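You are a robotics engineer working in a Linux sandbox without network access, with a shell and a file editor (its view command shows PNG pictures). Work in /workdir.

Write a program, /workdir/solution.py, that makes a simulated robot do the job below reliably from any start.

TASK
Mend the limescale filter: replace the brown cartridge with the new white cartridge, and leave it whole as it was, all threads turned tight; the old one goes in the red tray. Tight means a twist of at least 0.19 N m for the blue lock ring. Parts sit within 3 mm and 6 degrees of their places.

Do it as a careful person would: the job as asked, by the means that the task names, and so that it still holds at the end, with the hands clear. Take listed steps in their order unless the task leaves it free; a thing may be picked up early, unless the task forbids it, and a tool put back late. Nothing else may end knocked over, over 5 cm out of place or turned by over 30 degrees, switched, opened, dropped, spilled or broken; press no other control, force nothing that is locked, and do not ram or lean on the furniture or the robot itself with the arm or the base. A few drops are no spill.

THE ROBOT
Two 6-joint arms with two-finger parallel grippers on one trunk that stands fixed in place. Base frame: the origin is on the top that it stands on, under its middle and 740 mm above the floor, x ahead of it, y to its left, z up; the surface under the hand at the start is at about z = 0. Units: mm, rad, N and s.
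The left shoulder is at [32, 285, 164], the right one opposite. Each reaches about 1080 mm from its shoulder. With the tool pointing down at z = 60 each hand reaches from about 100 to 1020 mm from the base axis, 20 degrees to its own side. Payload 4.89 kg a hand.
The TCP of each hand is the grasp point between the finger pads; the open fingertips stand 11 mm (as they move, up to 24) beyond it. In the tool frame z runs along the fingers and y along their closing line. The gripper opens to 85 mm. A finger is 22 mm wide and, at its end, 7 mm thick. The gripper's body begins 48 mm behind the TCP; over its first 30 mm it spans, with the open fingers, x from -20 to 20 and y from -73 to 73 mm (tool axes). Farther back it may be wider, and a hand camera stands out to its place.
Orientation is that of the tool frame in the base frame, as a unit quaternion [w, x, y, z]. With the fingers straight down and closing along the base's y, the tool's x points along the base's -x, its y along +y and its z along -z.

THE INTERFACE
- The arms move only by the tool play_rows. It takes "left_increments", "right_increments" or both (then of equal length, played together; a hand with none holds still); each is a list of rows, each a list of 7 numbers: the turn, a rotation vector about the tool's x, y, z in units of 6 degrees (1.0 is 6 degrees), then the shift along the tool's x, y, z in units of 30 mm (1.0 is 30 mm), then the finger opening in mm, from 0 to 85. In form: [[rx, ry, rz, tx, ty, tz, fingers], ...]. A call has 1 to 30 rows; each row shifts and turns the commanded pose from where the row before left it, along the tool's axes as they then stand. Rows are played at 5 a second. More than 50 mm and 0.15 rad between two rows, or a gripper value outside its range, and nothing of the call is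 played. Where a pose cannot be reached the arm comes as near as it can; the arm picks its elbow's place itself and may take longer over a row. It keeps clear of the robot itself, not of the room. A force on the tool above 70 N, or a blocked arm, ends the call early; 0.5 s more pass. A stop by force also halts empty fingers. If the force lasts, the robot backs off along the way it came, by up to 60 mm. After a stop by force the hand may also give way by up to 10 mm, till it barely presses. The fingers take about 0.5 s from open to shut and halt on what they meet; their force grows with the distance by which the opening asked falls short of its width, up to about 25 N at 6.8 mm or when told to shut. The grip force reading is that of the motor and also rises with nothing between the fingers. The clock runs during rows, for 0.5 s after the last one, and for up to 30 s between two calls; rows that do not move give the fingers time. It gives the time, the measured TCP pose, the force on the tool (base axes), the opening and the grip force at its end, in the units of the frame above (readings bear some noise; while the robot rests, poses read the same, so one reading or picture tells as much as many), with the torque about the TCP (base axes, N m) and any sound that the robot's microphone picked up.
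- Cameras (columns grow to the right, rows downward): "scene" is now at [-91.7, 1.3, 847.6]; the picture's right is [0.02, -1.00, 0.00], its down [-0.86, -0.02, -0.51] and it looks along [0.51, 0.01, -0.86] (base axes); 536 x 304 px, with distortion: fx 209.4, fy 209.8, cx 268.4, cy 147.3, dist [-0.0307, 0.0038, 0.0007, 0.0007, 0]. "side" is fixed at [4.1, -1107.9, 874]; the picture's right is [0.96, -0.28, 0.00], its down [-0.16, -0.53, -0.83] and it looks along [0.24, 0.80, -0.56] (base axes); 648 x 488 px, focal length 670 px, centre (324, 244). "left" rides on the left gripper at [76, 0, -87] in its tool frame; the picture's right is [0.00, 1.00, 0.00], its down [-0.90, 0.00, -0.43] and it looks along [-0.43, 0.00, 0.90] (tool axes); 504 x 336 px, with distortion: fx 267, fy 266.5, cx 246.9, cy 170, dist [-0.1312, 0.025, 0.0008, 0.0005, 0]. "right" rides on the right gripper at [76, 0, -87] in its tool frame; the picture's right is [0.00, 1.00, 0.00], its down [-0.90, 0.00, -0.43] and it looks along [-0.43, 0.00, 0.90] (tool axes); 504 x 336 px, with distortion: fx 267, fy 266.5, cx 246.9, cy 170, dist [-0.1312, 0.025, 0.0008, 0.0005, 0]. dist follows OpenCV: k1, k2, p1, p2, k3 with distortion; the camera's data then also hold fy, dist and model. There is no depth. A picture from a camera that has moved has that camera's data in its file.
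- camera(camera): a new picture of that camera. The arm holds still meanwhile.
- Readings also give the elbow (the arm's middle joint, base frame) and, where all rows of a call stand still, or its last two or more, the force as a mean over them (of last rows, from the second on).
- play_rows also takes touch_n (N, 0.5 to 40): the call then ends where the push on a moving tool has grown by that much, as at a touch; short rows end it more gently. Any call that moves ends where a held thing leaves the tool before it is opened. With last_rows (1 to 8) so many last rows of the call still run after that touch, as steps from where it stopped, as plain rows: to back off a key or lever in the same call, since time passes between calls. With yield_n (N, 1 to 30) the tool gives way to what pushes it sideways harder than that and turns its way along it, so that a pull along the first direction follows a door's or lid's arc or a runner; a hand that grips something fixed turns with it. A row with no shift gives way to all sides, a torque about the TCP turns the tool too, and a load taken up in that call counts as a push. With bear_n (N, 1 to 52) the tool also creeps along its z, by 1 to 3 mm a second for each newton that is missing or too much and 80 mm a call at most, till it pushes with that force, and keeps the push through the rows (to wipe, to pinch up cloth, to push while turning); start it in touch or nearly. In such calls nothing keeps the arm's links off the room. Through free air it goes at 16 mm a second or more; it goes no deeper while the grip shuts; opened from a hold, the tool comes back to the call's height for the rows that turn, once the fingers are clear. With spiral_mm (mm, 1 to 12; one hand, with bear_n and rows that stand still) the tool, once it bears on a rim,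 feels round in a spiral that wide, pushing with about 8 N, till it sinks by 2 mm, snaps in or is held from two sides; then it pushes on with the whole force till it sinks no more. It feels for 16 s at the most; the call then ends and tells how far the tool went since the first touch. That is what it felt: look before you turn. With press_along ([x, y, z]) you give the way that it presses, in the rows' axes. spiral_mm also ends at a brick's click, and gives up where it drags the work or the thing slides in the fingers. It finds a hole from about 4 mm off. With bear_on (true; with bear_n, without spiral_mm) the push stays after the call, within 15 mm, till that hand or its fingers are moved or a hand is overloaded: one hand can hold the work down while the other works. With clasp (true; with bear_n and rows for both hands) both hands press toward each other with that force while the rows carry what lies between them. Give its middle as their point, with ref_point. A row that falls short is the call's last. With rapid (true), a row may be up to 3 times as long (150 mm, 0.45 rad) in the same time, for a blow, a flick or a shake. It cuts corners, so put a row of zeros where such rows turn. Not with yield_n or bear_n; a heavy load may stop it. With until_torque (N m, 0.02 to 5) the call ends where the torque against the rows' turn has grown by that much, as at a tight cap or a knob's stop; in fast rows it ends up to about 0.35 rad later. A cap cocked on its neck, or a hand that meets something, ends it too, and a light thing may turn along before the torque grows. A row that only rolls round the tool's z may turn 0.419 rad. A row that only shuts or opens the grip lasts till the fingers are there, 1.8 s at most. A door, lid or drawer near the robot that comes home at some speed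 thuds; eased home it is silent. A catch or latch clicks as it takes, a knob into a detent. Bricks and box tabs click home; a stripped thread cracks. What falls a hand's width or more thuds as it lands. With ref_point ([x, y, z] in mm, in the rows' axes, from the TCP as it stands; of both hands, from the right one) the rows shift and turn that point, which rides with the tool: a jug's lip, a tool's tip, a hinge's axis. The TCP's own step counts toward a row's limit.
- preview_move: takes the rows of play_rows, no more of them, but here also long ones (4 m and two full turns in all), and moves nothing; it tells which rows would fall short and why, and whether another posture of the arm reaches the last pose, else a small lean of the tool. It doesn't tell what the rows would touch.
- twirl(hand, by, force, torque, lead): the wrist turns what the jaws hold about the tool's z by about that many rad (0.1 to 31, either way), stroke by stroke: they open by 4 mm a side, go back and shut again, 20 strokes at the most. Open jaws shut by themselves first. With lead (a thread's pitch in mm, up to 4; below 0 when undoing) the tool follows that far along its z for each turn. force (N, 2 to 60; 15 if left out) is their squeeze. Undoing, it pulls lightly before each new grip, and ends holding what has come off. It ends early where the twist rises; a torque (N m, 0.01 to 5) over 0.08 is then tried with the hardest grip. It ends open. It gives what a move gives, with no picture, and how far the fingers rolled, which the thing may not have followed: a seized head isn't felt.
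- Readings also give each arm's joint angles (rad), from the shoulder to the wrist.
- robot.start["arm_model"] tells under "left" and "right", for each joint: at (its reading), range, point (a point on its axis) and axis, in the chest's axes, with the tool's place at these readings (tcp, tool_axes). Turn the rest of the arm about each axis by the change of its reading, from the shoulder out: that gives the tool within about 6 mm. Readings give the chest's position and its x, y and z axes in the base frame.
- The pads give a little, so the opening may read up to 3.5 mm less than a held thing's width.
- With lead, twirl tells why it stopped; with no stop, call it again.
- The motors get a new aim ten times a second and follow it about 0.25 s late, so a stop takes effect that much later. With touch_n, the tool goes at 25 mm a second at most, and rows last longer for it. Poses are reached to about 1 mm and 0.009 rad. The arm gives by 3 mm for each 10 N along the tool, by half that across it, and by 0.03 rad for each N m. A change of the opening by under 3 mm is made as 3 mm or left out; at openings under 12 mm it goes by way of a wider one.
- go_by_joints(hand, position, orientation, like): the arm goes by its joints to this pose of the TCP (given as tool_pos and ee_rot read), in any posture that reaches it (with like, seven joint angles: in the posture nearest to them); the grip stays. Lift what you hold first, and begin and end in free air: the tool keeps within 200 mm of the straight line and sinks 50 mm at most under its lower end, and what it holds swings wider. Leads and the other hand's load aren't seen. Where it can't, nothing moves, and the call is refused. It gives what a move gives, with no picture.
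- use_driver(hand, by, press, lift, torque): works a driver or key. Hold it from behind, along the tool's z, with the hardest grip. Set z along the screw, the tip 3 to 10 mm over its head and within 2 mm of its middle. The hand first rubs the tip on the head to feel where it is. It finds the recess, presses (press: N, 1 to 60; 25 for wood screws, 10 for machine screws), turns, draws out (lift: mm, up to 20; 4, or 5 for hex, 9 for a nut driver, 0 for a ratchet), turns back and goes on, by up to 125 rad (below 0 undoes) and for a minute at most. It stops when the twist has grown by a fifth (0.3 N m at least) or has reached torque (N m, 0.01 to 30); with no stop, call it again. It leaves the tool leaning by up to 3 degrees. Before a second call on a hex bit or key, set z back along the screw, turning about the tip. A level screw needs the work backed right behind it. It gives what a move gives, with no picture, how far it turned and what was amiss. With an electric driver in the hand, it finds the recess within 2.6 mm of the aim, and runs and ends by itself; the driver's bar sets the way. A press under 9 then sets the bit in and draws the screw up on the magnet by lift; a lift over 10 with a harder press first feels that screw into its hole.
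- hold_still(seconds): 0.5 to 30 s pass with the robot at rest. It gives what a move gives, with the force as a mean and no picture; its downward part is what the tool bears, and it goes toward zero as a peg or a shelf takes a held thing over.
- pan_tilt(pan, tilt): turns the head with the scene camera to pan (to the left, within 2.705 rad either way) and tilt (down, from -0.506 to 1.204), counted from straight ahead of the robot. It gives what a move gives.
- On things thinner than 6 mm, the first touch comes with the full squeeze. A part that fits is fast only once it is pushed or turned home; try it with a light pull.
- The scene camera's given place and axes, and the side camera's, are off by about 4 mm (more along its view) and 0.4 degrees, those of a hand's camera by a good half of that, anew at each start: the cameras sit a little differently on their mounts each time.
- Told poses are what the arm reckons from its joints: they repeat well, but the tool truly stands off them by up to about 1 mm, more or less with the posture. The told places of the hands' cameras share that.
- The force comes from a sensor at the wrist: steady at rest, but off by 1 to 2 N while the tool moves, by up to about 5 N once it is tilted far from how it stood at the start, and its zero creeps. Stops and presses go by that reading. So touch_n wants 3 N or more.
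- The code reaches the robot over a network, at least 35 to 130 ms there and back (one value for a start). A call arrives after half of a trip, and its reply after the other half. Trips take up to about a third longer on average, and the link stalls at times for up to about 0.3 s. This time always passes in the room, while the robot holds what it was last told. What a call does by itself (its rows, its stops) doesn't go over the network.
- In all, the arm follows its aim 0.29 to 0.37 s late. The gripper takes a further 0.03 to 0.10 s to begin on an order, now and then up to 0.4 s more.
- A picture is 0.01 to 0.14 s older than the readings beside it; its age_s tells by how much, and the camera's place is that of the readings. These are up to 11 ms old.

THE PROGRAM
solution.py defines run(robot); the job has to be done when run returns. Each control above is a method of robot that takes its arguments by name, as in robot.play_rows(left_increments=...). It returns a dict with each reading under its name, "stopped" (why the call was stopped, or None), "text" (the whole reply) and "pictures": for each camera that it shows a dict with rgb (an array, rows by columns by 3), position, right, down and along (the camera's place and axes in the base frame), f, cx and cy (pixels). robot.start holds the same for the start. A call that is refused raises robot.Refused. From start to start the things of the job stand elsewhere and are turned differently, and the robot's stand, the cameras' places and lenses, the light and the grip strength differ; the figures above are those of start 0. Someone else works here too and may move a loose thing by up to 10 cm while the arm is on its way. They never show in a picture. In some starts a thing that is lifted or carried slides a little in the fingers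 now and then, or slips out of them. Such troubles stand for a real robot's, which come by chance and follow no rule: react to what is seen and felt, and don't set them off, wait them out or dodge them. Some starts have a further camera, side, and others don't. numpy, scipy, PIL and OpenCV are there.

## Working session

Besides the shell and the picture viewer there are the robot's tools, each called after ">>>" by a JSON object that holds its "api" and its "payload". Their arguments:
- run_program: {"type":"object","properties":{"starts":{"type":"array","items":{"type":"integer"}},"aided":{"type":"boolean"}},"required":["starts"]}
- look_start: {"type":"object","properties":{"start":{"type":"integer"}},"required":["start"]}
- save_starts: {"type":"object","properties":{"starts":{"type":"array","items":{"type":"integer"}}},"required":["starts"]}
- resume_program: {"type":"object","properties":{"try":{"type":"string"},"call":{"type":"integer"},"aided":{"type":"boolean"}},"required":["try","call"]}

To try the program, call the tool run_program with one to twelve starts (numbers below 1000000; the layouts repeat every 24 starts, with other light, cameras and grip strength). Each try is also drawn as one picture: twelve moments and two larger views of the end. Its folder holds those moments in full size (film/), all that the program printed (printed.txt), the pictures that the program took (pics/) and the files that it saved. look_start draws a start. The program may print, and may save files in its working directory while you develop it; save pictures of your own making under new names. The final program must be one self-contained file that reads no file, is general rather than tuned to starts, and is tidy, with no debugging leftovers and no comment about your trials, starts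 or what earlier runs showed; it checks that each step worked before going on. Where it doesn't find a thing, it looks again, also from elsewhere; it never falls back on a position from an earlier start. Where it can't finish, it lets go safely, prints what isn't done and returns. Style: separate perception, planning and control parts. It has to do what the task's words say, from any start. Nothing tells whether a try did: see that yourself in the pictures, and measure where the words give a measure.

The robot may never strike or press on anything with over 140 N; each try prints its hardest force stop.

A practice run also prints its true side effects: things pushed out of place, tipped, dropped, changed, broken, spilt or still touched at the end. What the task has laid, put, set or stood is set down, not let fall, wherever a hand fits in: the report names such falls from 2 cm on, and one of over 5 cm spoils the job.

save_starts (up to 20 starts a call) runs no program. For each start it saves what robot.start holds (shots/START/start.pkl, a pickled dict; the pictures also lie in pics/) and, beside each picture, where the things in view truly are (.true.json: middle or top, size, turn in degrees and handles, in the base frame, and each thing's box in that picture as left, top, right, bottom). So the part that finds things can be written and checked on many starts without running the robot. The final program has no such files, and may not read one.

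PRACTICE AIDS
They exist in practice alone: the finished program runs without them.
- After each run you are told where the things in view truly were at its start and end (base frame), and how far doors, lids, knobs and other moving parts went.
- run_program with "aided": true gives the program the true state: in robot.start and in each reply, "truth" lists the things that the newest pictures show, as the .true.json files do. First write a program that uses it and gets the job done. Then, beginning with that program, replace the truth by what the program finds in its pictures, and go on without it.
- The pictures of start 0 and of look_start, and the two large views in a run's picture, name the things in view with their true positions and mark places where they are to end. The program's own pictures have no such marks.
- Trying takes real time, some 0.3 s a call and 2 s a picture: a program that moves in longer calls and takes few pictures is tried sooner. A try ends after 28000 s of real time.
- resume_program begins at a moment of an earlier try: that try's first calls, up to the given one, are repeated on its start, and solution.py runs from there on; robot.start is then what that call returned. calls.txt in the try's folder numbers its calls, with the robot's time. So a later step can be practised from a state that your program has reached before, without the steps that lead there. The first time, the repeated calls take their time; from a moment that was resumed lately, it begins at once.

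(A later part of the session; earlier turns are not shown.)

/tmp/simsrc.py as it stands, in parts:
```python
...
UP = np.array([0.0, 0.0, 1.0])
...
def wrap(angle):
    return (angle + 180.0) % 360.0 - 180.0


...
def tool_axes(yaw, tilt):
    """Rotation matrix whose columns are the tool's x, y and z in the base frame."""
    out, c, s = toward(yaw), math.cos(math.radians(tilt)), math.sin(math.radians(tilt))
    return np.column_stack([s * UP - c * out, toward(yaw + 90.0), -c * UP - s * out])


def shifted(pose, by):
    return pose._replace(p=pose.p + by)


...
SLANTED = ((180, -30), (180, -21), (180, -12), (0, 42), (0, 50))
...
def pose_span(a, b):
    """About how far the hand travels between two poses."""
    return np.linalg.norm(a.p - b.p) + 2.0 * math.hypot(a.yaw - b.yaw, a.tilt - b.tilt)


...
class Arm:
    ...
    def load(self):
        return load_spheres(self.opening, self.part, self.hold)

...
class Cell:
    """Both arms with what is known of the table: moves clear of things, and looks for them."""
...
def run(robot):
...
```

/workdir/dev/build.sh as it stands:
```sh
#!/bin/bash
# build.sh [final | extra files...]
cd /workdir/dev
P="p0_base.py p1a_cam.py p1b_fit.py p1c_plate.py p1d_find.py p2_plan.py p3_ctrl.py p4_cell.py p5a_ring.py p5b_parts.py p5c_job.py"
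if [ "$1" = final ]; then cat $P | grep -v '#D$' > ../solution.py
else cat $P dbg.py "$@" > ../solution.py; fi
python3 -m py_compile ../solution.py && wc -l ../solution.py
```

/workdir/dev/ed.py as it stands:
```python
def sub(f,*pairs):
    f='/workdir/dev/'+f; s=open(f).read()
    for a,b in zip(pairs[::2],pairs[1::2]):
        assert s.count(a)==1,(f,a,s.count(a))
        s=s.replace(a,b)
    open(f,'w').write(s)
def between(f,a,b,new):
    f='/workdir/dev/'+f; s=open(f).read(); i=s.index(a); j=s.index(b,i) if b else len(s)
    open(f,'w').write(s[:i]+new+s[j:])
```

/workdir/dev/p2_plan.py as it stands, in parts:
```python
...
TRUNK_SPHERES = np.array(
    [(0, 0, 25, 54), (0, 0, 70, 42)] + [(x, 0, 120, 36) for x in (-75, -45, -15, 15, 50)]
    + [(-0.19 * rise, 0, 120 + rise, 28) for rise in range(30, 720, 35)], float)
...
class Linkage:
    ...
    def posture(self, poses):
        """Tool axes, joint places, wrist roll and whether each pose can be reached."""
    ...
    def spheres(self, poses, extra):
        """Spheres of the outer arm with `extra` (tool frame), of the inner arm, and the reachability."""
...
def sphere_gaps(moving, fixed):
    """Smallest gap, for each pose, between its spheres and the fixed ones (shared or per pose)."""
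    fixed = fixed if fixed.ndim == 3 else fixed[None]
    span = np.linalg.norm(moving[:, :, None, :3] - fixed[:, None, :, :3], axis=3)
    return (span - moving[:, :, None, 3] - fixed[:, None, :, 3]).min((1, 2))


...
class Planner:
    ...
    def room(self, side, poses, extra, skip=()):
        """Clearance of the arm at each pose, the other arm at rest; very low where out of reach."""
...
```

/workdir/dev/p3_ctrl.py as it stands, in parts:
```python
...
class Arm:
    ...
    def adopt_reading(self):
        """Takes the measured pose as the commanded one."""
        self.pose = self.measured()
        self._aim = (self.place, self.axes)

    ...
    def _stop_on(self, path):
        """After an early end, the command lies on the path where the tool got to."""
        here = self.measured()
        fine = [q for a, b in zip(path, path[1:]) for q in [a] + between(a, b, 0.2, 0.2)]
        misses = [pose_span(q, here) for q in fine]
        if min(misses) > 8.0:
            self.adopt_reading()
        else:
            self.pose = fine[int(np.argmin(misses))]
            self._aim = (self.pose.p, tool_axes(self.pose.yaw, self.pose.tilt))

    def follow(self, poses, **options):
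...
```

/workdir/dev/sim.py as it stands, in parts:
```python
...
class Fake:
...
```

```bash
cd /workdir/dev; cat p5b_parts.py
```

```text
class Handler:
    """Finds, takes and puts down the loose parts, and keeps track of where they are."""

    def __init__(self, cell):
        self.cell = cell
        self.on_head = [OLD, DOME]
        self.sightings = {}             # where each part was last known to be
        self.fallen = set()             # parts that have not been in a hand since they fell
        self.tray = None

    # ---- finding ----

    def note_tray(self, blob):
        planner = self.cell.planner
        self.tray = at(blob.place, TRAY_FLOOR)
        planner.forget_clutter(self.tray, 100.0, 70.0)
        planner.set_obstacle("tray", [at(self.tray, TRAY_RIM) + r * toward(a) for r in (65, 85) for a in range(0, 360, 10)])

    def find_tray(self):
        self.note_tray(self.cell.search("red tray", find_tray, self.tray, 210.0, "red", TRAY_RIM, 90.0, 190.0))

    @staticmethod
    def finder(part):
        return find_dome if part is DOME else lambda view, near: find_cartridge(view, part, near)

    def note(self, part, sighting):
        self.sightings[part] = sighting
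        self.cell.note_part(part, sighting)

    def set_on_head(self, part, is_on):
        self.on_head = [other for other in self.on_head if other is not part] + [part] * is_on
        self.cell.note_head(top=max([SPIGOT_Z] + [SEAT_Z + other.length for other in self.on_head]))

    def find_part(self, part):
        hint = self.sightings.get(part)
        patch = ("blue", 12.0, 40.0, 90.0) if part is DOME else (part.bands[0].colour, 45.0, 12.0, 50.0)
        self.note(part, self.cell.search(part.name, self.finder(part), hint and hint.foot, 200.0, *patch))
        log('found', part.name, self.sightings[part])  #D

    def height_on_head(self, part, guess):
        """How high the part's foot (of the dome: its ring's) stands over the seat, or None if it is not on the head."""
        cell = self.cell
        for turn in range(2):
            cell.find_head(other_side=turn > 0)
            z, support = foot_height(cell.view, part, cell.plate.xy, SEAT_Z + guess)
            log('   on head?', part.name, '%.1f sup %.2f' % (z - SEAT_Z, support))  #D
            if support > 0.45:
                return z - SEAT_Z
        return None

    def find_fallen(self, part, near):
        self.set_on_head(part, False)
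        self.fallen.add(part)
        self.sightings[part] = Sighting(at(near, 0), UP, 0.0)
        self.find_part(part)

    def recover(self, part):
        """After a part has left the fingers: gets the hand clear, and finds the part and what it may have knocked off."""
        cell, arm = self.cell, self.cell.arm
        below = arm.place
        arm.set_fingers(OPEN)
        arm.feel(shifted(arm.pose, 70.0 * UP), 4.0, 6.0)
        if self.height_on_head(part, 5.0 * (part is DOME)) is not None:
            self.set_on_head(part, True)
        else:
            self.find_fallen(part, below)
            for other in list(self.on_head):
                if self.height_on_head(other, 0.0) is None:
                    self.find_fallen(other, cell.plate.xy)

    # ---- taking ----

    def grip(self, part, pose, sighting):
        """From the approach pose, goes in and shuts the fingers. Backs out if they do not get the part."""
        arm = self.cell.arm
        start = arm.pose
        span = part.length if hold_of(pose, sighting.foot, sighting.axis).roll else part.width
        opening = min(OPEN, span + (26.0 if sighting.axis[2] > 0.9 else 18.0))
        arm.set_fingers(opening)
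        went_in = arm.feel(drawn_back(pose, 45.0), 8.0, 6.0) and arm.settle() and arm.feel(pose, 4.0, 3.5)
        if not went_in and np.linalg.norm(arm.place - pose.p) < 9.0:
            went_in = arm.move(drawn_back(arm.pose, 2.0))
        if went_in and arm.grip(span):
            arm.part, arm.hold = part, hold_of(arm.measured(), sighting.foot, sighting.axis)
            log('gripped', part.name, arm.side, 'w %.1f' % arm.width, 'yaw %.0f' % pose.yaw, np.array(arm.hold), 'F', arm.force, 'off', arm.place - pose.p)  #D
            self.cell.note_part(part, None)
            self.fallen.discard(part)
            return True
        log('missed', part.name, went_in, arm.width, arm.place, pose.p)  #D
        arm.set_fingers(opening)
        arm.move(start, shift=20.0)
        return False

    def lift(self, pose, by):
        """Lifts the part from where it was gripped, and farther by what it has slid in the fingers."""
        arm = self.cell.arm
        arm.move(shifted(pose, by * UP), shift=15.0)
        slid = self.check_hold()
        if slid:
            arm.move(shifted(pose, (by + slid) * UP), shift=15.0)

    def comes_off(self):
        """Draws the held part up a little. If it would take the head along, eases it down again and gives False."""
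        arm = self.cell.arm
        start = arm.measured()
        if arm.feel(shifted(arm.pose, 22.0 * UP), 1.5, 6.0):
            return True
        log('stuck', arm.force, arm.place)  #D
        arm.move(raised(arm.pose, start.p[2]))
        return False

    def take(self, part, errand):
        """Gets the part into a hand that can go on to the errand. False if it sits fast on the head."""
        if part in self.on_head:
            return self.draw_out(part, errand)
        self.pick_up(part, errand)
        return True

    def draw_out(self, part, errand):
        cell = self.cell
        lift = (SEAT_Z + NEW.length if part is DOME else SPIGOT_Z) - SEAT_Z + 20.0
        for _ in range(5):
            foot = at(cell.plate.xy, SEAT_Z)
            taking = Errand(upright_grips(part, foot, lift), load_spheres(OPEN), ("head",))
            poses = cell.approach(taking, errand) or cell.approach(taking)
            if poses is None:
                raise Trouble(f"no hand gets at the {part.name}")
            arm = cell.arm
            plate = find_plate(cell.look(), foot)
            if plate is None or apart(plate.xy, foot) > 8.0:
                cell.find_head()
                continue
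            cell.note_head(plate)
            log('head err', plate.xy - tr('head')[:2], 'yaw %.1f' % plate.yaw, len(plate.holes))  #D
            foot = at(plate.xy, SEAT_Z)
            pose = poses[1]._replace(p=foot + part.grip * UP)
            if self.grip(part, pose, Sighting(foot, UP, 1.0)):
                if not self.comes_off():
                    arm.release()
                    arm.move(shifted(pose, 60.0 * UP))
                    return False
                self.lift(pose, lift)
                self.set_on_head(part, False)
                return True
        raise Trouble(f"the fingers did not get the {part.name}")

    def sight_closely(self, part, known):
        """Looks again from the approach pose. Gives the part if it still is about as known, else finds it anew."""
        seen = self.finder(part)(self.cell.look(), known.foot)
        if seen is None:
            self.find_part(part)
            return None
        self.note(part, seen)
        log('saw', part.name, 'err', seen.foot + seen.axis * (43 if part is DOME else 38) - tr(part.name if part is not DOME else 'dome'), 'support %.2f' % seen.support)  #D
        return seen if np.linalg.norm(seen.foot - known.foot) < 14.0 and seen.axis @ known.axis > 0.97 else None

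    def pick_up(self, part, errand):
        """Takes a loose part from above. A lying one is stood up first, a far one is brought nearer."""
        cell = self.cell
        styles = [SLANTED, PLUMB] + [ENDWISE] * (part.length < OPEN)
        for _ in range(12):
            known = self.sightings[part]
            if known.axis[2] < 0.9:
                self.stand_up(part, known, styles)
                continue
            taking = Errand(upright_grips(part, known.foot, 40.0), load_spheres(part.width + 26.0), (part.name, "tray"))
            goes_on = cell.approach(taking, errand)
            poses = (goes_on or cell.approach(taking)
                     or cell.approach(taking._replace(options=upright_grips(part, known.foot, 40.0, tilt=45.0))))
            if poses is None:
                raise Trouble(f"no hand gets at the {part.name}")
            seen = self.sight_closely(part, known)
            if seen and self.grip(part, poses[1]._replace(p=seen.foot + part.grip * UP), seen):
                self.lift(cell.arm.pose, 40.0)
                if goes_on:
                    return
                self.put_on_table(MIDDLE)
        raise Trouble(f"the {part.name} could not be picked up")

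    def stand_up(self, part, known, styles):
        """Stands a lying part on its foot. Where there is no room for that grip, lays it in the open instead.

        The styles are tried in their order; one that misses goes to the end of the list. If none has
        room, the hand feels its way down beside the filter's other parts.
        """
        cell = self.cell
        neighbours = ("head", OLD.name, NEW.name, DOME.name)
        for style, beside in [(style, ()) for style in styles] + [(style, neighbours) for style in styles if style is not SLANTED]:
            skip = (part.name, "low clutter", *beside) + ("tray",) * (style is not SLANTED)
            opening = OPEN if style is ENDWISE else part.width + 18.0
            taking = Errand(lying_grips(part, known.foot, known.axis, style), load_spheres(opening), skip)
            poses = cell.approach(taking, least=8.0 if style is SLANTED else -math.inf)
            if poses:
                break
        else:
            raise Trouble(f"no hand gets at the lying {part.name}")
        planned = poses[1]
        seen = self.sight_closely(part, known)
        if seen is None:
            return
        pose = min((way[1] for way in lying_grips(part, seen.foot, seen.axis, style)),
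                   key=lambda pose: abs(pose.tilt - planned.tilt) + abs(wrap(pose.yaw - planned.yaw)))
        pose = pose._replace(yaw=planned.yaw + wrap(pose.yaw - planned.yaw))
        if not self.grip(part, pose, seen):
            styles.sort(key=lambda other: other is style)
            return
        self.lift(pose, 75.0)
        styles.sort(key=lambda other: other is not SLANTED)
        self.put_on_table(seen.foot if style is SLANTED else MIDDLE, lying=style is not SLANTED)

    # ---- putting down ----

    def check_hold(self, view=None):
        """Measures whether the held part has slid or swung in the fingers, and gives how far its foot has moved."""
        arm = self.cell.arm
        hold = None if arm.hold.roll else find_in_hand(view or self.cell.look(), arm.part, arm.place, arm.axes, arm.hold)
        log('in hand', arm.part.name, np.array(arm.hold), '->', None if hold is None else np.array(hold), 'true centre', arm.axes.T @ (tr(arm.part.name if arm.part is not DOME else 'dome') - arm.place))  #D
        moved = 0.0 if hold is None else np.linalg.norm(held_at(hold)[0] - held_at(arm.hold)[0])
        if moved < 3.0:
            return 0.0
        log('   hold changed', np.array(arm.hold), np.array(hold))  #D
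        arm.hold = hold
        return moved

    def stance(self, lying):
        """The hold by which the tool is placed: that of the held part, or one that leaves it on its side."""
        arm = self.cell.arm
        foot, axis = held_at(arm.hold)
        return Hold(0.0, (foot + axis * arm.part.length / 2)[2] + arm.part.width / 2, 0.0) if lying else arm.hold

    def ways_down(self, place, lift, lying):
        """Ways to put the held part on a place; a lying one is laid so that the hand can stand it up from there."""
        planner, arm = self.cell.planner, self.cell.arm

        def can_stand_up(pose):
            foot, axis = (tool_axes(pose.yaw, pose.tilt) @ vector for vector in held_at(arm.hold))
            grips = lying_grips(arm.part, pose.p + foot, axis, SLANTED)
            return any(merit > GOOD_ROOM + 3 for merit, _ in planner.rank(arm.side, grips, load_spheres(OPEN)))

        return [way for way in set_downs(self.stance(lying), place, lift) if not lying or can_stand_up(way[1])]

    def set_down(self, place, lift, skip=(), lying=False, slack=4.5):
        """Lowers the held part onto this place and lets go. False unless it comes to rest, at most `slack` too high."""
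        cell, arm = self.cell, self.cell.arm
        part = arm.part
        poses = cell.reach(self.ways_down(place, lift, lying), skip)
        if poses is None:
            return False
        above = poses[0]
        self.check_hold()
        down = holding_pose(self.stance(lying), place, above.yaw)
        arm.move(shifted(down, (lift - 15.0) * UP), shift=15.0)
        touched = not arm.feel(shifted(down, -34.0 * UP), 2.0, 3.0)
        log('set down', part.name, touched, 'dz %.1f' % (arm.place[2] - down.p[2]), arm.force)  #D
        if touched and arm.place[2] > down.p[2] + 3.0:
            self.check_hold()
        if not touched or arm.place[2] > holding_pose(self.stance(lying), place, above.yaw).p[2] + slack + 4.5 * lying:
            arm.move(above, shift=15.0)
            return False
        foot, axis = held_at(arm.hold)
        self.note(part, Sighting(arm.place + arm.axes @ foot, arm.axes @ axis, 0.0))
        arm.release()
        arm.move(drawn_back(arm.pose, 60.0), shift=15.0)
        return True

    def put_on_table(self, near, lying=False):
        """Puts the held part on a free place from which it can be taken again."""
        cell, arm = self.cell, self.cell.arm

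        def errand(spot):
            ranks = (cell.planner.rank(side, upright_grips(arm.part, spot, 40.0), load_spheres(OPEN)) for side in SIDES)
            within_reach = any(rank and rank[0][0] > GOOD_ROOM for rank in ranks)
            return Errand(self.ways_down(spot, 40.0, lying) if within_reach else [], arm.load(), ())

        for spot, slack in zip(cell.free_spots(near, errand), (4.5, 4.5, 20.0, 20.0, 40.0, 40.0)):
            log('spot', spot)  #D
            if self.set_down(spot, 40.0, lying=lying, slack=slack):
                return
        raise Trouble(f"there is no free place for the {arm.part.name}")

    def put_down_here(self):
        """Lowers the held part onto whatever lies beneath it, and lets go."""
        arm = self.cell.arm
        arm.feel(raised(arm.pose, 0.0), 4.0)
        arm.release()
        arm.feel(drawn_back(arm.pose, 60.0), 4.0, 6.0)

    def tray_errand(self, part):
        hold = Hold(0.0, part.grip, 0.0)
        return Errand(set_downs(hold, self.tray, 70.0), load_spheres(part.width, part, hold), ("tray",))

    def head_errand(self, part):
        hold = Hold(0.0, part.grip, 0.0)
        entry = NEW.length if part is DOME else SPIGOT_Z - SEAT_Z
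        return Errand(seatings(hold, at(self.cell.plate.xy, SEAT_Z), entry), load_spheres(part.width, part, hold), ("head",))

    def put_in_tray(self):
        """Stands the held part in the tray; where that fails, on the table."""
        cell = self.cell
        for _ in range(4):
            if cell.reach(set_downs(cell.arm.hold, self.tray, 70.0), ("tray",)) is None:
                break
            aim = self.tray
            seen = find_tray(cell.look(), aim) or cell.watch(find_tray, aim, 210.0)
            log('   tray seen', seen and seen.place - tr('tray'))  #D
            if seen is None:
                break
            self.note_tray(seen)
            if apart(self.tray, aim) < 15.0 and self.set_down(self.tray, 50.0, ("tray",)):
                return
        self.put_on_table(MIDDLE)

    def is_in_tray(self, part):
        self.find_tray()
        seen = self.finder(part)(self.cell.view, self.sightings[part].foot)
        if seen is None:
            self.find_part(part)
        else:
            self.note(part, seen)
        seen = self.sightings[part]
        middle = seen.foot + seen.axis * part.length / 2
        log('in tray?', middle, self.tray)  #D
        return apart(middle, self.tray) < 50.0 and (seen.axis[2] > 0.97 or middle[2] < TRAY_RIM)

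    def put_on_head(self):
        """Puts the held part down over what stands on the head; if that fails or the part has slid, on the table."""
        cell, arm = self.cell, self.cell.arm
        part, entry = arm.part, cell.head_top - SEAT_Z
        for _ in range(4):
            seat = at(cell.plate.xy, SEAT_Z)
            poses = cell.reach(seatings(arm.hold, seat, entry), ("head",))
            if poses is None:
                break
            view = cell.look()
            self.check_hold(view)
            if abs(arm.hold.grip - part.grip) > 14.0 or abs(arm.hold.tilt) > 8.0:
                break
            plate = find_plate(view, seat) or cell.watch(find_plate, seat, 260.0)
            if plate is None:
                break
            cell.note_head(plate)
            log('head err', plate.xy - tr('head')[:2], 'yaw %.1f' % plate.yaw, len(plate.holes))  #D
            if cell.view is view and apart(plate.xy, seat) < 8.0 and self.lower(at(plate.xy, SEAT_Z), poses[0].yaw, entry):
                arm.release()
                arm.move(drawn_back(arm.pose, 70.0), shift=15.0)
                return self.set_on_head(part, True)
        self.put_on_table(cell.plate.xy)
        cell.find_head()

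    def lower(self, seat, yaw, entry):
        """Lowers the held part, working it past the rims that it meets. Lifts it again unless it stays on the head."""
        arm = self.cell.arm

        def seated():
            return holding_pose(arm.hold, seat, yaw)

        def gap():
            return arm.place[2] - seated().p[2]

        arm.move(shifted(seated(), (entry + 8.0) * UP), shift=15.0)
        arm.settle()
        arm.feel(shifted(seated(), -8.0 * UP), 1.8, 3.5)
        log('lower', arm.part.name, 'short %.1f' % gap(), 'F', arm.force)  #D
        if gap() > 2.0:
            arm.feel(shifted(seated(), -8.0 * UP), 1.8, 5.0)
            log('   again short %.1f' % gap(), 'F', arm.force)  #D
        for _ in range(3):
            # A ring that rests on its thread no longer tells where the dome is.
            if gap() > 3.5 + PITCH * TURNS * (arm.part is DOME):
                self.check_hold()
            if gap() > 3.5 and apart(arm.place, seated().p) < 6.0:
                arm.work_down()
                log('   spiral short %.1f' % gap(), 'F', arm.force, 'off', (arm.place - seated().p)[:2], arm.reply['stopped'])  #D
        if gap() <= 3.5 or not self.comes_off():
            return True
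        arm.move(raised(arm.pose, max(arm.pose.p[2], seated().p[2] + entry + 8.0)), shift=10.0)
        return False
```

```bash
cd /workdir/dev; cat sim_dbg.py; export OMP_NUM_THREADS=1; timeout 300 python3 sim.py 1131 1132 0.1 0.02 v | cut -c1-200
```

```text
import sys; sys.argv=sys.argv[:1]+sys.argv[1:]
a=sys.argv[1:]; __name__='x'; exec(open('/workdir/dev/sim.py').read())
for spec in a:
    seed,ps,pm=spec.split(','); R=Fake(int(seed),float(ps),float(pm),False); R.seen=(None,)
    job=Job(R)
    try:
        for n,s in job.steps(): s()
        print(seed,'done',{p.name[:5]:v for p,v in R.parts.items()},R.head,R.tray,R.ring); continue
    except Trouble as t: print('##',seed,t,R.events, 'head',R.head,'%.0f'%R.yaw,{p.name[:5]:v[0] for p,v in R.parts.items()}); msg=str(t)
    part=[p for p in R.parts if p.name in msg][0]; f,ax=R.parts[part]; pl=job.cell.planner
    styles=[('S',SLANTED),('P',PLUMB),('E',ENDWISE)] if ax[2]<.9 else [('U',None)]
    for nm,st in styles:
        opts=lying_grips(part,f,ax,st) if st else upright_grips(part,f,40)[::4]
        for side in SIDES:
            res=[]
            for o in opts:
                o=[pl.links[side].unwound(q) for q in o]; ex=load_spheres(OPEN if nm=='E' else part.width+18)
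                base=pl.room(side,o,ex,tuple(pl.obstacles)).min()
                w=min([(base,'self')]+[(pl.room(side,o,ex,tuple(k for k in pl.obstacles if k!=n)).min()+1e-3,n[:5]) for n in pl.obstacles if n not in(part.name,'low clutter')])
                res.append('%s %.0f'%w[::-1])
            print('  ',nm,side,res)
7 survey [] {}
9 use ['right'] {}
28 use ['left'] {}
49 use ['left'] {}
51 use ['left'] {}
53 find_part ['white cartridge'] {}
53 use ['left'] {}
55 use ['left'] {}
57 use ['left'] {}
59 use ['left'] {}
61 use ['left'] {}
63 use ['left'] {}
192 draw_out ['dome with the lock ring', ''] {}
192 use ['left'] {}
202 put_on_table [array([281.,  71.])] {}
202 set_down [array([411.,  71.,   0.]), ''] {'lying': False, 'slack': 4.5}
208 draw_out ['brown cartridge', ''] {}
208 use ['left'] {}
218 put_in_tray [] {}
220 set_down [array([ 249., -270.,    4.]), '', ''] {}
226 use ['left'] {}
229 pick_up ['white cartridge', ''] {}
229 stand_up ['white cartridge', '', ''] {}
229 use ['right'] {}
253 put_on_table [''] {'lying': True}
253 set_down [array([239., -83.,   0.]), ''] {'lying': True, 'slack': 4.5}
259 stand_up ['white cartridge', '', ''] {}
259 use ['right'] {}
268 put_on_table [array([ 230., -120.,   14.])] {'lying': False}
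268 set_down [array([239., -83.,   0.]), ''] {'lying': False, 'slack': 4.5}
269 recover ['white cartridge'] {}
271 use ['right'] {}
271 use ['left'] {}
1131 BAD 277 calls 414s cpu 91s L16 leaf 39 256 right 0 [239. -83.  25.] 75 0 L16 head [281.  71.] 93 tray [ 249. -270.] new [139. 234.] lying 62 ['slip white [202. -47.] up'] ['      * 268 slip white
bad 1
```

```bash
cd /workdir/dev; cat > /tmp/d.py <<'E'
import sys; __name__='x'; exec(open('/workdir/dev/sim.py').read())
R=Fake(1131,.1,.02,False); R.seen=(None,)
g=Cell.go
def go(self,pose,then=()):
    arm=self.arm
    if R.calls>266:
        pl=self.planner
        print(R.calls,arm.pose,'room',pl.room(arm.side,[arm.pose],arm.load()),'self',pl.room(arm.side,[arm.pose],arm.load(),tuple(pl.obstacles)),'roll',pl.links[arm.side].posture([arm.pose])[3],'->',pose)
        if R.calls>270:
            for dz in range(-70,200,30): print(dz,pl.room(arm.side,[shifted(arm.pose,dz*UP)],arm.load()))
            outer,fore,inner,ok=pl.links[arm.side].spheres([arm.pose],arm.load()); whole=np.concatenate([outer,fore,inner[:,7:]],1)
            print(sphere_gaps(whole,TRUNK_SPHERES),sphere_gaps(outer,inner)-15,sphere_gaps(outer[:,:8],fore)); sys.exit()
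    return g(self,pose,then)
Cell.go=go
run(R)
E
OMP_NUM_THREADS=1 python3 /tmp/d.py; sed -n 66,92p p2_plan.py
```

```text
268 Pose(p=array([244., -65., 103.]), yaw=np.float64(-105.00301579453969), tilt=np.float64(-12.0)) room [60.] self [99.] roll [152.] -> Pose(p=array([232., -71.,  97.]), yaw=np.float64(120.0), tilt=77.99666445214359)
271 Pose(p=array([233., -71., 173.]), yaw=np.float64(-247.26058230853974), tilt=np.float64(75.09482621953055)) room [-999.] self [-999.] roll [346.] -> Pose(p=array([281.,  71., 200.]), yaw=np.float64(-105.0), tilt=0.0)
-70 [-999.]
-40 [-999.]
-10 [-999.]
20 [-999.]
50 [-999.]
80 [-999.]
110 [-999.]
140 [-999.]
170 [-999.]
[76.] [253.] [19.]
        self.wrist = math.sqrt(wrist_to_tcp @ wrist_to_tcp - self.hand ** 2)
        self.bend_range = model["range"][3]
        self.roll_limit = math.degrees(model["range"][6][1]) - 5.0

    def posture(self, poses):
        """Tool axes, joint places, wrist roll and whether each pose can be reached."""
        tcp = np.array([pose.p for pose in poses])
        axes = np.array([tool_axes(pose.yaw, pose.tilt) for pose in poses])
        wrist2 = tcp - self.hand * axes[:, :, 2]
        offset = wrist2 - self.base
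        radius = np.hypot(offset[:, 0], offset[:, 1])
        heading = np.arctan2(offset[:, 1], offset[:, 0]) - self.sign * np.arcsin(
            np.minimum(self.wrist_offset / radius, 1.0))
        ahead = np.column_stack([np.cos(heading), np.sin(heading), 0 * heading])
        inward = self.sign * np.cross(UP, ahead)
        link = unit(self.sign * np.cross(axes[:, :, 2], inward))
        wrist1 = wrist2 - self.wrist * link
        reach, rise = np.sum((wrist1 - self.base) * ahead, 1), wrist1[:, 2] - self.base[2]
        bend = np.arccos(np.clip((reach ** 2 + rise ** 2 - self.upper ** 2 - self.fore ** 2)
                                 / (2 * self.upper * self.fore), -1, 1))
        lean = np.arctan2(reach, rise) - np.arctan2(self.fore * np.sin(bend), self.upper + self.fore * np.cos(bend))
        elbow = self.base + self.upper * (np.sin(lean)[:, None] * ahead + np.cos(lean)[:, None] * UP)
        roll = np.degrees(np.arctan2(np.sum(link * axes[:, :, 1], 1), -np.sum(link * axes[:, :, 0], 1)))
        plain = np.degrees(heading) - np.array([pose.yaw for pose in poses])
        roll = plain + wrap(roll - plain)
        ok = ((radius > self.wrist_offset + 45) & (np.abs(roll) < self.roll_limit)
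              & (bend > self.bend_range[0] + 0.3) & (bend < self.bend_range[1] - 0.08))
```

```bash
cd /workdir/dev; python3 - <<'E'
from ed import *
sub('p3_ctrl.py','''        misses = [pose_span(q, here) for q in fine]
        if min(misses) > 8.0:
            self.adopt_reading()
        else:
            self.pose = fine[int(np.argmin(misses))]
            self._aim = (self.pose.p, tool_axes(self.pose.yaw, self.pose.tilt))
''','''        misses = [pose_span(q, here._replace(yaw=q.yaw + wrap(here.yaw - q.yaw))) for q in fine]
        self.pose = fine[int(np.argmin(misses))]
        self._aim = (self.pose.p, tool_axes(self.pose.yaw, self.pose.tilt))
        if min(misses) > 8.0:
            self.adopt_reading()
''')
E
export OMP_NUM_THREADS=1; (timeout 560 python3 sim.py 1131 1200 0.1 0.02 > /tmp/s1.txt & timeout 560 python3 sim.py 1200 1260 0.15 0.03 > /tmp/s2.txt; wait); for f in /tmp/s1.txt /tmp/s2.txt; do wc -l $f; tail -1 $f; grep BAD $f | cut -c1-460; sort -n -k10 $f | head -3 | cut -c1-120; done
```

```text
64 /tmp/s1.txt
bad 0
bad 0
1148 ok  472 calls 609s cpu 8s L0 leaf 21 0 right 16 [ 567. -263.  290.] 0 0
1153 ok  416 calls 605s cpu 4s L0 leaf 21 0 right 16 [ 567. -263.  290.] 0 0
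57 /tmp/s2.txt
bad 0
bad 0
1223 ok  427 calls 584s cpu 6s L0 leaf 17 244 left 5 [578.  51.  58.] -255 0
1246 ok  458 calls 601s cpu 8s L19 leaf 18 228 left 14 [ 327. -157.   26.] 40 0
```

```bash
cd /workdir/dev; cat p1b_fit.py p1c_plate.py p1d_find.py; ./build.sh final; python3 lint.py
```

```text
# A part is seen by its coloured bands, given along its axis from its foot. `faces` tells which of a
# band's two end faces lie open to view.
Band = namedtuple("Band", "colour radius start end faces")
Part = namedtuple("Part", "name length width grip bands")
Sighting = namedtuple("Sighting", "foot axis support")
Blob = namedtuple("Blob", "place narrow wide")


def cartridge(name, colour):
    return Part(name, 76.0, 28.0, 58.0, (Band(colour, 13.8, 0.0, 17.0, (True, False)),
                                         Band(colour, 13.8, 69.7, 76.0, (False, True))))


NEW = cartridge("white cartridge", "green")
OLD = cartridge("brown cartridge", "tan")
DOME = Part("dome with the lock ring", 86.0, 38.0, 63.0, (Band("blue", 28.8, 0.6, 18.6, (True, True)),))
DOME_DROOP = 0.15                   # the slope of its axis when the dome lies on its side
TRAY_RIM, TRAY_FLOOR = 30.0, 4.0
SEAT_Z, SPIGOT_Z = 42.0, 58.0       # dome and cartridge stand on the seat, round the spigot
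RING_Z, PITCH, TURNS = 51.6, 2.0, 3.0


def across(axis):
    """Two unit vectors square to the axis and to each other."""
    u = unit(np.cross(axis, (1.0, 0.0, 0.0) if abs(axis[0]) < 0.8 else UP))
    return u, np.cross(axis, u)


def outline(view, foot, axis, band):
    """Points on the band's visible border, as offsets from the foot, and their outward normals in the picture."""
    u, v = across(axis)
    turn = np.linspace(0, 2 * np.pi, 48, endpoint=False)[:, None]
    radial, tangent = np.cos(turn) * u + np.sin(turn) * v, np.cos(turn) * v - np.sin(turn) * u
    points, tangents = [], []
    for level, sense, is_open in ((band.start, -1, band.faces[0]), (band.end, 1, band.faces[1])):
        rim = level * axis + band.radius * radial
        sight = unit(view.place - foot - rim)
        wall = np.sum(radial * sight, 1)
        face_shows = sense * sight[0] @ axis > 0
        keep = wall < 0 if face_shows and is_open else wall > (0.3 if face_shows else 0.0)
        if face_shows and not is_open and abs(sight[0] @ axis) > 0.6:
            continue
        points.append(rim[keep])
        tangents.append(tangent[keep])
    sight = view.place - foot
    level_sight = sight - axis * (sight @ axis)
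    reach = np.linalg.norm(level_sight)
    if reach > max(1.5 * band.radius, 0.5 * abs(sight @ axis)):
        front, lean = level_sight / reach, band.radius / reach
        for sense in (-1, 1):
            edge = band.radius * (lean * front + sense * math.sqrt(1 - lean ** 2) * np.cross(axis, front))
            levels = np.arange(band.start + 1.5, band.end - 1, 1.5)[:, None]
            points.append(edge + levels * axis)
            tangents.append(np.tile(axis, (len(levels), 1)))
    points, tangents = np.vstack(points), np.vstack(tangents)
    pixels = view.project(foot + points)
    normals = unit(view.project(foot + points + 0.1 * tangents) - pixels)[:, ::-1] * (1, -1)
    middle = view.project(foot + axis * (band.start + band.end) / 2)
    return points, normals * np.sign(np.sum(normals * (pixels - middle), 1))[:, None]


def find_edges(view, tint, pixels, normals, reach):
    """Along each normal, the offset (pixels) at which the colour ends, and whether it plainly does."""
    steps = np.arange(-reach - 3.0, reach + 3.01, 0.5)
    lines = pixels[:, None] + steps[:, None] * normals[:, None]
    colour = view.sample(tint, lines)
    sums = np.cumsum(colour, 1)
    drop = (2 * sums[:, 6:-6] - sums[:, :-12] - sums[:, 12:]) / 6 - 0.01 * np.abs(steps[6:-6])
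    rough = steps[6:-6][drop.argmax(1)]
    near = np.arange(-3.0, 3.01, 0.25)
    for _ in range(2):
        lines = pixels[:, None] + (rough[:, None] + near)[..., None] * normals[:, None]
        profile = view.sample(view.rgb, lines)
        inside, outside = profile[:, 1:5].mean(1), profile[:, -5:-1].mean(1)
        contrast = inside - outside
        share = np.sum((profile - outside[:, None]) * contrast[:, None], 2) / (np.sum(contrast ** 2, 1)[:, None] + 1)
        rough = rough + 0.25 * np.clip(share[:, 4:-4], 0, 1).sum(1) - 2.125
    return rough, (drop.max(1) > 0.4) & (view.sample(view.clear, lines).min(1) > 0.99)


def fit_bands(views, bands, layout, guess, spread, reaches=(7, 4, 2, 2)):
    """Fits a part's outline to the pictures.

    `layout` turns the unknowns into the part's foot and axis; `spread` tells how far each unknown is
    likely to lie from its guess. Returns the unknowns and the share of the outline found in the worst view.
    """
    guess = np.array(guess, float)
    unknowns, support = guess, 0.0
    tints = [{colour: view.tint(colour) for colour in {band.colour for band in bands}} for view in views]
    for reach in reaches:
        foot, axis = layout(unknowns)
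        found, totals = [], []
        for view, tint in zip(views, tints):
            parts = []
            for band in bands:
                points, normals = outline(view, foot, axis, band)
                if len(points):
                    pixels = view.project(foot + points)
                    offsets, plain = find_edges(view, tint[band.colour], pixels, normals, reach)
                    parts.append((points, normals, np.sum(pixels * normals, 1) + offsets, plain))
            points, normals, targets, plain = (np.concatenate(column) for column in zip(*parts))
            found.append((view, points[plain], normals[plain], targets[plain]))
            totals.append(len(points))

        def misses(trial):
            new_foot, new_axis = layout(trial)
            moved = [new_foot + points + np.cross(np.cross(axis, new_axis), points) for _, points, _, _ in found]
            return [np.sum(view.project(points) * normals, 1) - targets
                    for points, (view, _, normals, targets) in zip(moved, found)]

        def residuals(trial):
            edges = np.concatenate(misses(trial))
            return np.concatenate([edges / (1 + (edges / (0.35 * reach)) ** 2) ** 0.4, (trial - guess) / spread])

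        unknowns = least_squares(residuals, unknowns, x_scale=spread, max_nfev=12).x
        support = min(np.sum(np.abs(miss) < 1.0) / total for miss, total in zip(misses(unknowns), totals))
    return unknowns, support


# The head is known by the four holes in its steel plate and by the brass unions between them.
PLATE_HOLES = np.array([(50.0, 30.0), (-50.0, 30.0), (-50.0, -30.0), (50.0, -30.0)])
PLATE_TOP = 5.2
MOUNT_SPREAD = np.array([1.4, 1.4, 2.6, 0.15, 0.15, 0.15])
Plate = namedtuple("Plate", "xy yaw holes pixels")


def on_plate(xy, yaw, offsets, z):
    offsets = np.asarray(offsets, float)
    return at(xy, z) + offsets[:, :1] * toward(yaw) + offsets[:, 1:] * toward(yaw + 90.0)


def dark_spots(view, near, half, cell=0.75):
    """Places of round dark spots of a plate hole's size."""
    steps = np.arange(-half, half, cell)
    grid = np.stack([*np.meshgrid(near[0] + steps, near[1] + steps), np.full((len(steps),) * 2, PLATE_TOP)], -1)
    pixels = view.project(grid)
    grey = cv2.GaussianBlur(np.log(view.sample(view.rgb.mean(2), pixels) + 20), (0, 0), 0.9 / cell)
    turns = np.linspace(0, 2 * np.pi, 12, endpoint=False)
    around = np.sort([np.roll(grey, np.round(6.5 / cell * np.array([math.cos(a), math.sin(a)])).astype(int), (0, 1))
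                      for a in turns], 0)[1]
    depth = cv2.GaussianBlur(around - cv2.dilate(grey, np.ones((5, 5))), (0, 0), 1.0)
    peaks = (depth == cv2.dilate(depth, np.ones((11, 11)))) & (depth > 0.06)
    peaks &= ndimage.binary_erosion(view.sample(view.clear, pixels) > 0.99, iterations=12)
    spots = []
    for row, column in sorted(np.argwhere(peaks), key=lambda peak: -depth[tuple(peak)])[:24]:
        spot = grid[row, column]
        for _ in range(2):
            radial = np.column_stack([np.cos(turns), np.sin(turns), 0 * turns])
            lines = spot + radial[:, None] * np.linspace(1.5, 6.5, 21)[:, None]
            profile = view.sample(view.rgb.mean(2), view.project(lines))
            low, high = np.median(profile[:, :3]), profile[:, -3:].mean(1, keepdims=True)
            rims = np.clip((high - profile) / np.maximum(high - low, 1.0), 0, 1).sum(1) * 0.25
            spot = spot + np.clip(rims - np.median(rims), -1.5, 1.5) @ radial / 6
        if abs(np.median(rims) + 1.4 - 4.0) < 1.0 and np.std(rims) < 0.7:
            spots.append(spot)
    return np.reshape(spots, (-1, 3))


def find_plate(view, near, half=190.0):
    """The head's plate within reach of a place, or None."""
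    spots, brass = dark_spots(view, near, half), view.tint("brass")
    unions = [(sense * x, y) for sense in (-1, 1) for x in (38, 44, 50, 56) for y in (-6, 0, 6)]
    best, best_score = None, 2.3
    for (i, j), (a, b) in itertools.product(itertools.permutations(range(len(spots)), 2), ((0, 1), (1, 2), (0, 2), (1, 3))):
        model = PLATE_HOLES[b] - PLATE_HOLES[a]
        if abs(apart(spots[i], spots[j]) / np.linalg.norm(model) - 1) > 0.035:
            continue
        yaw = bearing(spots[j] - spots[i]) - bearing(model)
        xy = ((spots[i] + spots[j]) / 2 - on_plate((0, 0), yaw, PLATE_HOLES[[a, b]], 0).mean(0))[:2]
        gaps = np.linalg.norm(on_plate(xy, yaw, PLATE_HOLES, PLATE_TOP)[:, None] - spots, axis=2)
        holes = np.nonzero(gaps.min(1) < 3.5)[0]
        golden = view.sample(brass, view.project(on_plate(xy, yaw, unions, 28.0))[None]).mean()
        score = len(holes) + golden - 0.02 * gaps.min(1)[holes].sum()
        if golden > 0.15 and score > best_score:
            best, best_score = Plate(xy, yaw, holes, view.project(spots[gaps.argmin(1)[holes]])), score
    return best and fit_plate([view], [best])[0]


def fit_plate(views, plates, with_mount=False):
    """One plate pose for all these sightings, the camera's mount if asked for, and the worst miss in pixels."""
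    first = plates[0]
    flips = [2 * (abs(wrap(plate.yaw - first.yaw)) > 90) for plate in plates]

    def residuals(unknowns):
        corners = on_plate(unknowns[:2], unknowns[2], PLATE_HOLES, PLATE_TOP)
        misses = []
        for view, plate, flip in zip(views, plates, flips):
            if with_mount:
                view.set_mount(unknowns[3:])
            misses.append((view.project(corners[(plate.holes + flip) % 4]) - plate.pixels).ravel())
        return np.concatenate(misses + [0.25 * unknowns[3:] / MOUNT_SPREAD[:len(unknowns) - 3]])

    fit = least_squares(residuals, np.r_[first.xy, first.yaw, np.zeros(6 * with_mount)], loss="soft_l1", f_scale=0.4)
    worst = np.abs(residuals(fit.x)).max()
    return first._replace(xy=fit.x[:2], yaw=fit.x[2]), fit.x[3:], worst


def blobs(view, colour, z, smallest, largest):
    """The patches of a colour within these widths (mm), taken as lying at this height."""
    found = []
    for margin in (0.0, 0.1):
        mask = cv2.morphologyEx((view.tint(colour, margin) > 0.5).astype(np.uint8), cv2.MORPH_CLOSE, np.ones((3, 3)))
        for contour in cv2.findContours(mask, cv2.RETR_EXTERNAL, cv2.CHAIN_APPROX_NONE)[0]:
            if cv2.contourArea(contour) >= 5:
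                middle, sides, _ = cv2.minAreaRect(view.on_level(contour[:, 0], z)[:, :2].astype(np.float32))
                if smallest <= max(sides) <= largest and all(apart(middle, blob.place) > 4 for blob in found):
                    found.append(Blob(at(middle, z), min(sides), max(sides)))
    return found


def likely_places(views, tops, colour, z, smallest, largest):
    """Places of such patches, those seen in most views first; pictures printed on tall things are left out."""
    tall = cKDTree(np.vstack([tops[tops[:, 2] > 160, :2], [(1e4, 1e4)]]))
    seen = np.reshape([(*blob.place, i) for i, view in enumerate(views) for blob in blobs(view, colour, z, smallest, largest)
                       if np.linalg.norm(blob.place[:2]) < 750 and tall.query(blob.place[:2])[0] > 35], (-1, 4))
    places = []
    while len(seen):
        close = np.linalg.norm(seen[:, None, :2] - seen[:, :2], axis=2) < 55
        best = max(close, key=lambda group: len(set(seen[group, 3])))
        places.append(np.median(seen[best, :3], 0))
        seen = seen[np.linalg.norm(seen[:, :3] - places[-1], axis=1) > 90]
    return places


def bare_share(view, xy, radius):
    """The share of a disc on the table that shows the table's grey, or None if it is out of view."""
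    disc = np.array([at(xy, 0) + r * toward(a) for r in np.linspace(0.2, 1, 5) * radius for a in range(0, 360, 15)])
    if view.shows(disc).all():
        return float(view.sample(view.tint("grey"), view.project(disc)[None]).mean())
    return None


def fit_part(views, part, foot, axis, spread):
    """Refines a part's pose; `spread` is the doubt about its height (mm) and about its lean (rad)."""
    u = unit(np.cross(axis, UP)) if abs(axis[2]) < 0.9 else across(axis)[0]
    v = np.cross(u, axis)
    pivot = part.bands[-1].end * (1.0 if abs(axis[2]) > 0.9 else 0.5)

    def layout(unknowns):
        turned = unit(axis + unknowns[3] * u + unknowns[4] * v)
        return unknowns[:3] - pivot * turned, turned

    swing = spread[1] if abs(axis[2]) > 0.9 else 0.3
    unknowns, support = fit_bands(views, part.bands, layout, np.r_[foot + pivot * axis, 0, 0],
                                  np.array([30.0, 30.0, spread[0], swing, spread[1]]))
    return Sighting(*layout(unknowns), support)


def best_of(sightings):
    return max((s for s in sightings if s.support > 0.4), key=lambda s: s.support, default=None)


def find_cartridge(view, part, near, reach=170.0):
    """The best match for a standing or lying cartridge around a place, or None."""
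    colour, guesses = part.bands[0].colour, []
    for top in blobs(view, colour, part.length + 4, 20, 45):
        guesses.append((top.place - part.length * UP, UP, (4.0, 0.005)))
    caps = blobs(view, colour, part.width * 0.6, 14, 45)
    for a, b in itertools.permutations(caps, 2):
        if 54 < apart(a.place, b.place) < 80:
            axis = unit(b.place - a.place)
            middle = at((a.place + b.place) / 2 - 2.2 * axis, part.width / 2)
            guesses.append((middle - axis * part.length / 2, axis, (2.0, 0.04)))
    return best_of(fit_part([view], part, *guess) for guess in guesses if apart(guess[0], near) < reach)


def find_standing_dome(view, near, reach=170.0, z=0.0):
    """The dome as it stands upright in its ring at this height, or None."""
    return best_of(fit_part([view], DOME, at(blob.place, z), UP, (0.5, 0.005))
                   for blob in blobs(view, "blue", z + 12, 50, 80) if apart(blob.place, near) < reach)


def wall_contrast(view, sighting):
    """How plainly the two long edges of the clear dome show where this sighting puts them."""
    sideways = unit(np.cross(sighting.axis, view.place - sighting.foot))
    points = (sighting.foot + np.arange(34.0, 72.0, 2.0)[:, None, None] * sighting.axis
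              + np.arange(-25.0, 25.1)[:, None] * sideways)
    grey = np.log(view.sample(view.rgb.mean(2), view.project(points)) + 20)
    ridges = np.abs(np.median(grey[:, :-4] + grey[:, 4:] - 2 * grey[:, 2:-2], 0))
    return min(ridges[:11].max(), ridges[-11:].max())


def find_lying_dome(view, near, reach=170.0):
    """The dome on its side, borne by the rim of its ring and by its closed end, or None."""
    band = DOME.bands[0]
    level = (band.start + band.end) / 2
    ring = best_of(fit_part([view], DOME, at(blob.place, band.radius) - level * toward(yaw), toward(yaw), (1.0, 0.04))
                   for blob in blobs(view, "blue", band.radius + 6, 48, 80) if apart(blob.place, near) < reach
                   for yaw in range(0, 180, 20))
    if ring is None:
        return None
    middle = ring.foot + level * ring.axis
    axes = [unit(toward(bearing(sense * ring.axis)) - DOME_DROOP * UP) for sense in (1, -1)]
    ways = [Sighting(middle - level * axis, axis, ring.support) for axis in axes]
    (faint, _), (plain, index) = sorted((wall_contrast(view, way), i) for i, way in enumerate(ways))
    return ways[index] if plain > max(2.0 * faint, 0.035) else None


def find_dome(view, near):
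    standing = find_standing_dome(view, near)
    if standing is not None and standing.support > 0.6:
        return standing
    return best_of(found for found in (standing, find_lying_dome(view, near)) if found is not None)


def find_tray(view, near, reach=220.0):
    trays = [blob for blob in blobs(view, "red", TRAY_RIM, 115, 155) if blob.narrow > 115 and apart(blob.place, near) < reach]
    return min(trays, key=lambda blob: apart(blob.place, near), default=None)


def foot_height(view, part, xy, guess):
    """The height of the foot of a part that stands on this axis, and the share of its outline found."""
    unknowns, support = fit_bands([view], part.bands[-1:], lambda x: (at(xy, 0) + x, UP), [0, 0, guess],
                                  np.array([0.12, 0.12, 10.0]))
    return unknowns[2], support


def find_in_hand(view, part, place, axes, hold):
    """Measures anew how a part sits between the fingers of the tool at this pose, or gives None."""
    def layout(unknowns):
        foot, axis = held_at(Hold(*unknowns[:3]))
        return place + axes @ (foot + (0, unknowns[3], 0)), axes @ axis

    def best_fit(slides, leans, doubt):
        guesses = [swung(hold._replace(grip=hold.grip + slide), lean) for slide in slides for lean in leans]
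        return max((fit_bands([view], part.bands, layout, [*guess[:3], 0.0], np.array([doubt, 6.0, 5.0, 0.5]), (12, 7, 4, 2, 2))
                    for guess in guesses), key=lambda fit: fit[1])

    unknowns, support = best_fit((0, 8), (0,), 1.0)
    if support < 0.55:
        far, far_support = best_fit((0, 12, 24, 36), (0, -8, 8, -16, 16, -30, 30, -46, 46), 4.0)
        if far_support > support + 0.15:
            unknowns, support = far, far_support
    return Hold(*unknowns[:3]) if support > 0.35 else None
2003 ../solution.py
undefined set()
unused []
attrs {'append'}
long [1648]
```

```bash
cd /workdir/dev; python3 - <<'E'
from ed import *
sub('p5b_parts.py','''        for style, beside in [(style, ()) for style in styles] + [(style, neighbours) for style in styles if style is not SLANTED]:
''','''        choices = [(style, ()) for style in styles] + [(style, neighbours) for style in styles if style is not SLANTED]
        for style, beside in choices:
''')
E
cat dbg.py | head -70; cat lg.sh an.sh; ./build.sh
```

```text
import pickle, time
np.set_printoptions(precision=1, suppress=True, linewidth=200)
TRUTH = {}; CLOCK = [0, 0.0]; LOG = open('log.txt', 'w')
NAMES = dict(head='limescale filter head', new='white cartridge', old='brown cartridge', dome='clear filter dome', ring='blue lock ring', tray='red tray', stand='cartridge stand')
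def log(*a): print('%3d %4.0f' % tuple(CLOCK), *a, file=LOG, flush=True)
def save(name, x): pickle.dump(name == 'survey' and x[1:] or x, open(name + '.pkl', 'wb'))
def note_truth(r):
    for t in r.get('truth', []) or []:
        old = TRUTH.get(t['name']); TRUTH[t['name']] = t
        if old and 'centre' in t and (np.abs(np.subtract(old['centre'], t['centre'])).max() > 1.5 or abs(old.get('tilt', 0) - t.get('tilt', 0)) > 1.5):
            log('      truth', t['name'], t['centre'], 'yaw', t['yaw'], 'tilt', t.get('tilt'))
def tr(k):
    t = TRUTH.get(NAMES.get(k, k)); return np.array(t['centre'], float) if t else np.full(3, np.nan)
class Spy:
    def __init__(self, robot):
        self._r = robot; self.start = robot.start; self.Refused = robot.Refused; note_truth(robot.start)
    def __getattr__(self, name):
        def call(**k):
            r = getattr(self._r, name)(**k); CLOCK[0] += 1; CLOCK[1] = r.get('time', CLOCK[1]); note_truth(r)
            for l in r.get('text', '').split('\n'):
                if any(w in l.lower() for w in ('sound', 'heard', 'thud', 'click', 'crack')): log('      text', l)
            return r
        return call
#!/bin/bash
# lg.sh run_start [pattern-to-drop]
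grep -v "truth\|   turned .* tw \|ring seen\|head err\|in hand\|candidate\|confirm\|saw \|${2:-zzzz}" /workdir/runs/$1/log.txt | sed 's/np.float64//g; s/dome with the lock ring/dome/' | cut -c1-${W:-170}
#!/bin/bash
for d in /workdir/runs/$1_start*; do echo "## $(basename $d)"; grep -E "stop |missed|SLIPPED|hold changed|lower dome|again|spiral|twist|no way|refuses|TROUBLE|stuck|text|break|on head. dome|candidate.*candidate" $d/log.txt | grep -v "twist 0.0\|twist -0" | sed 's/np.float64//g; s/dome with the lock ring/dome/; s/stopped in row//; s/; the commanded pose is now the measured one//' | cut -c1-${W:-130}; done
2068 ../solution.py
```

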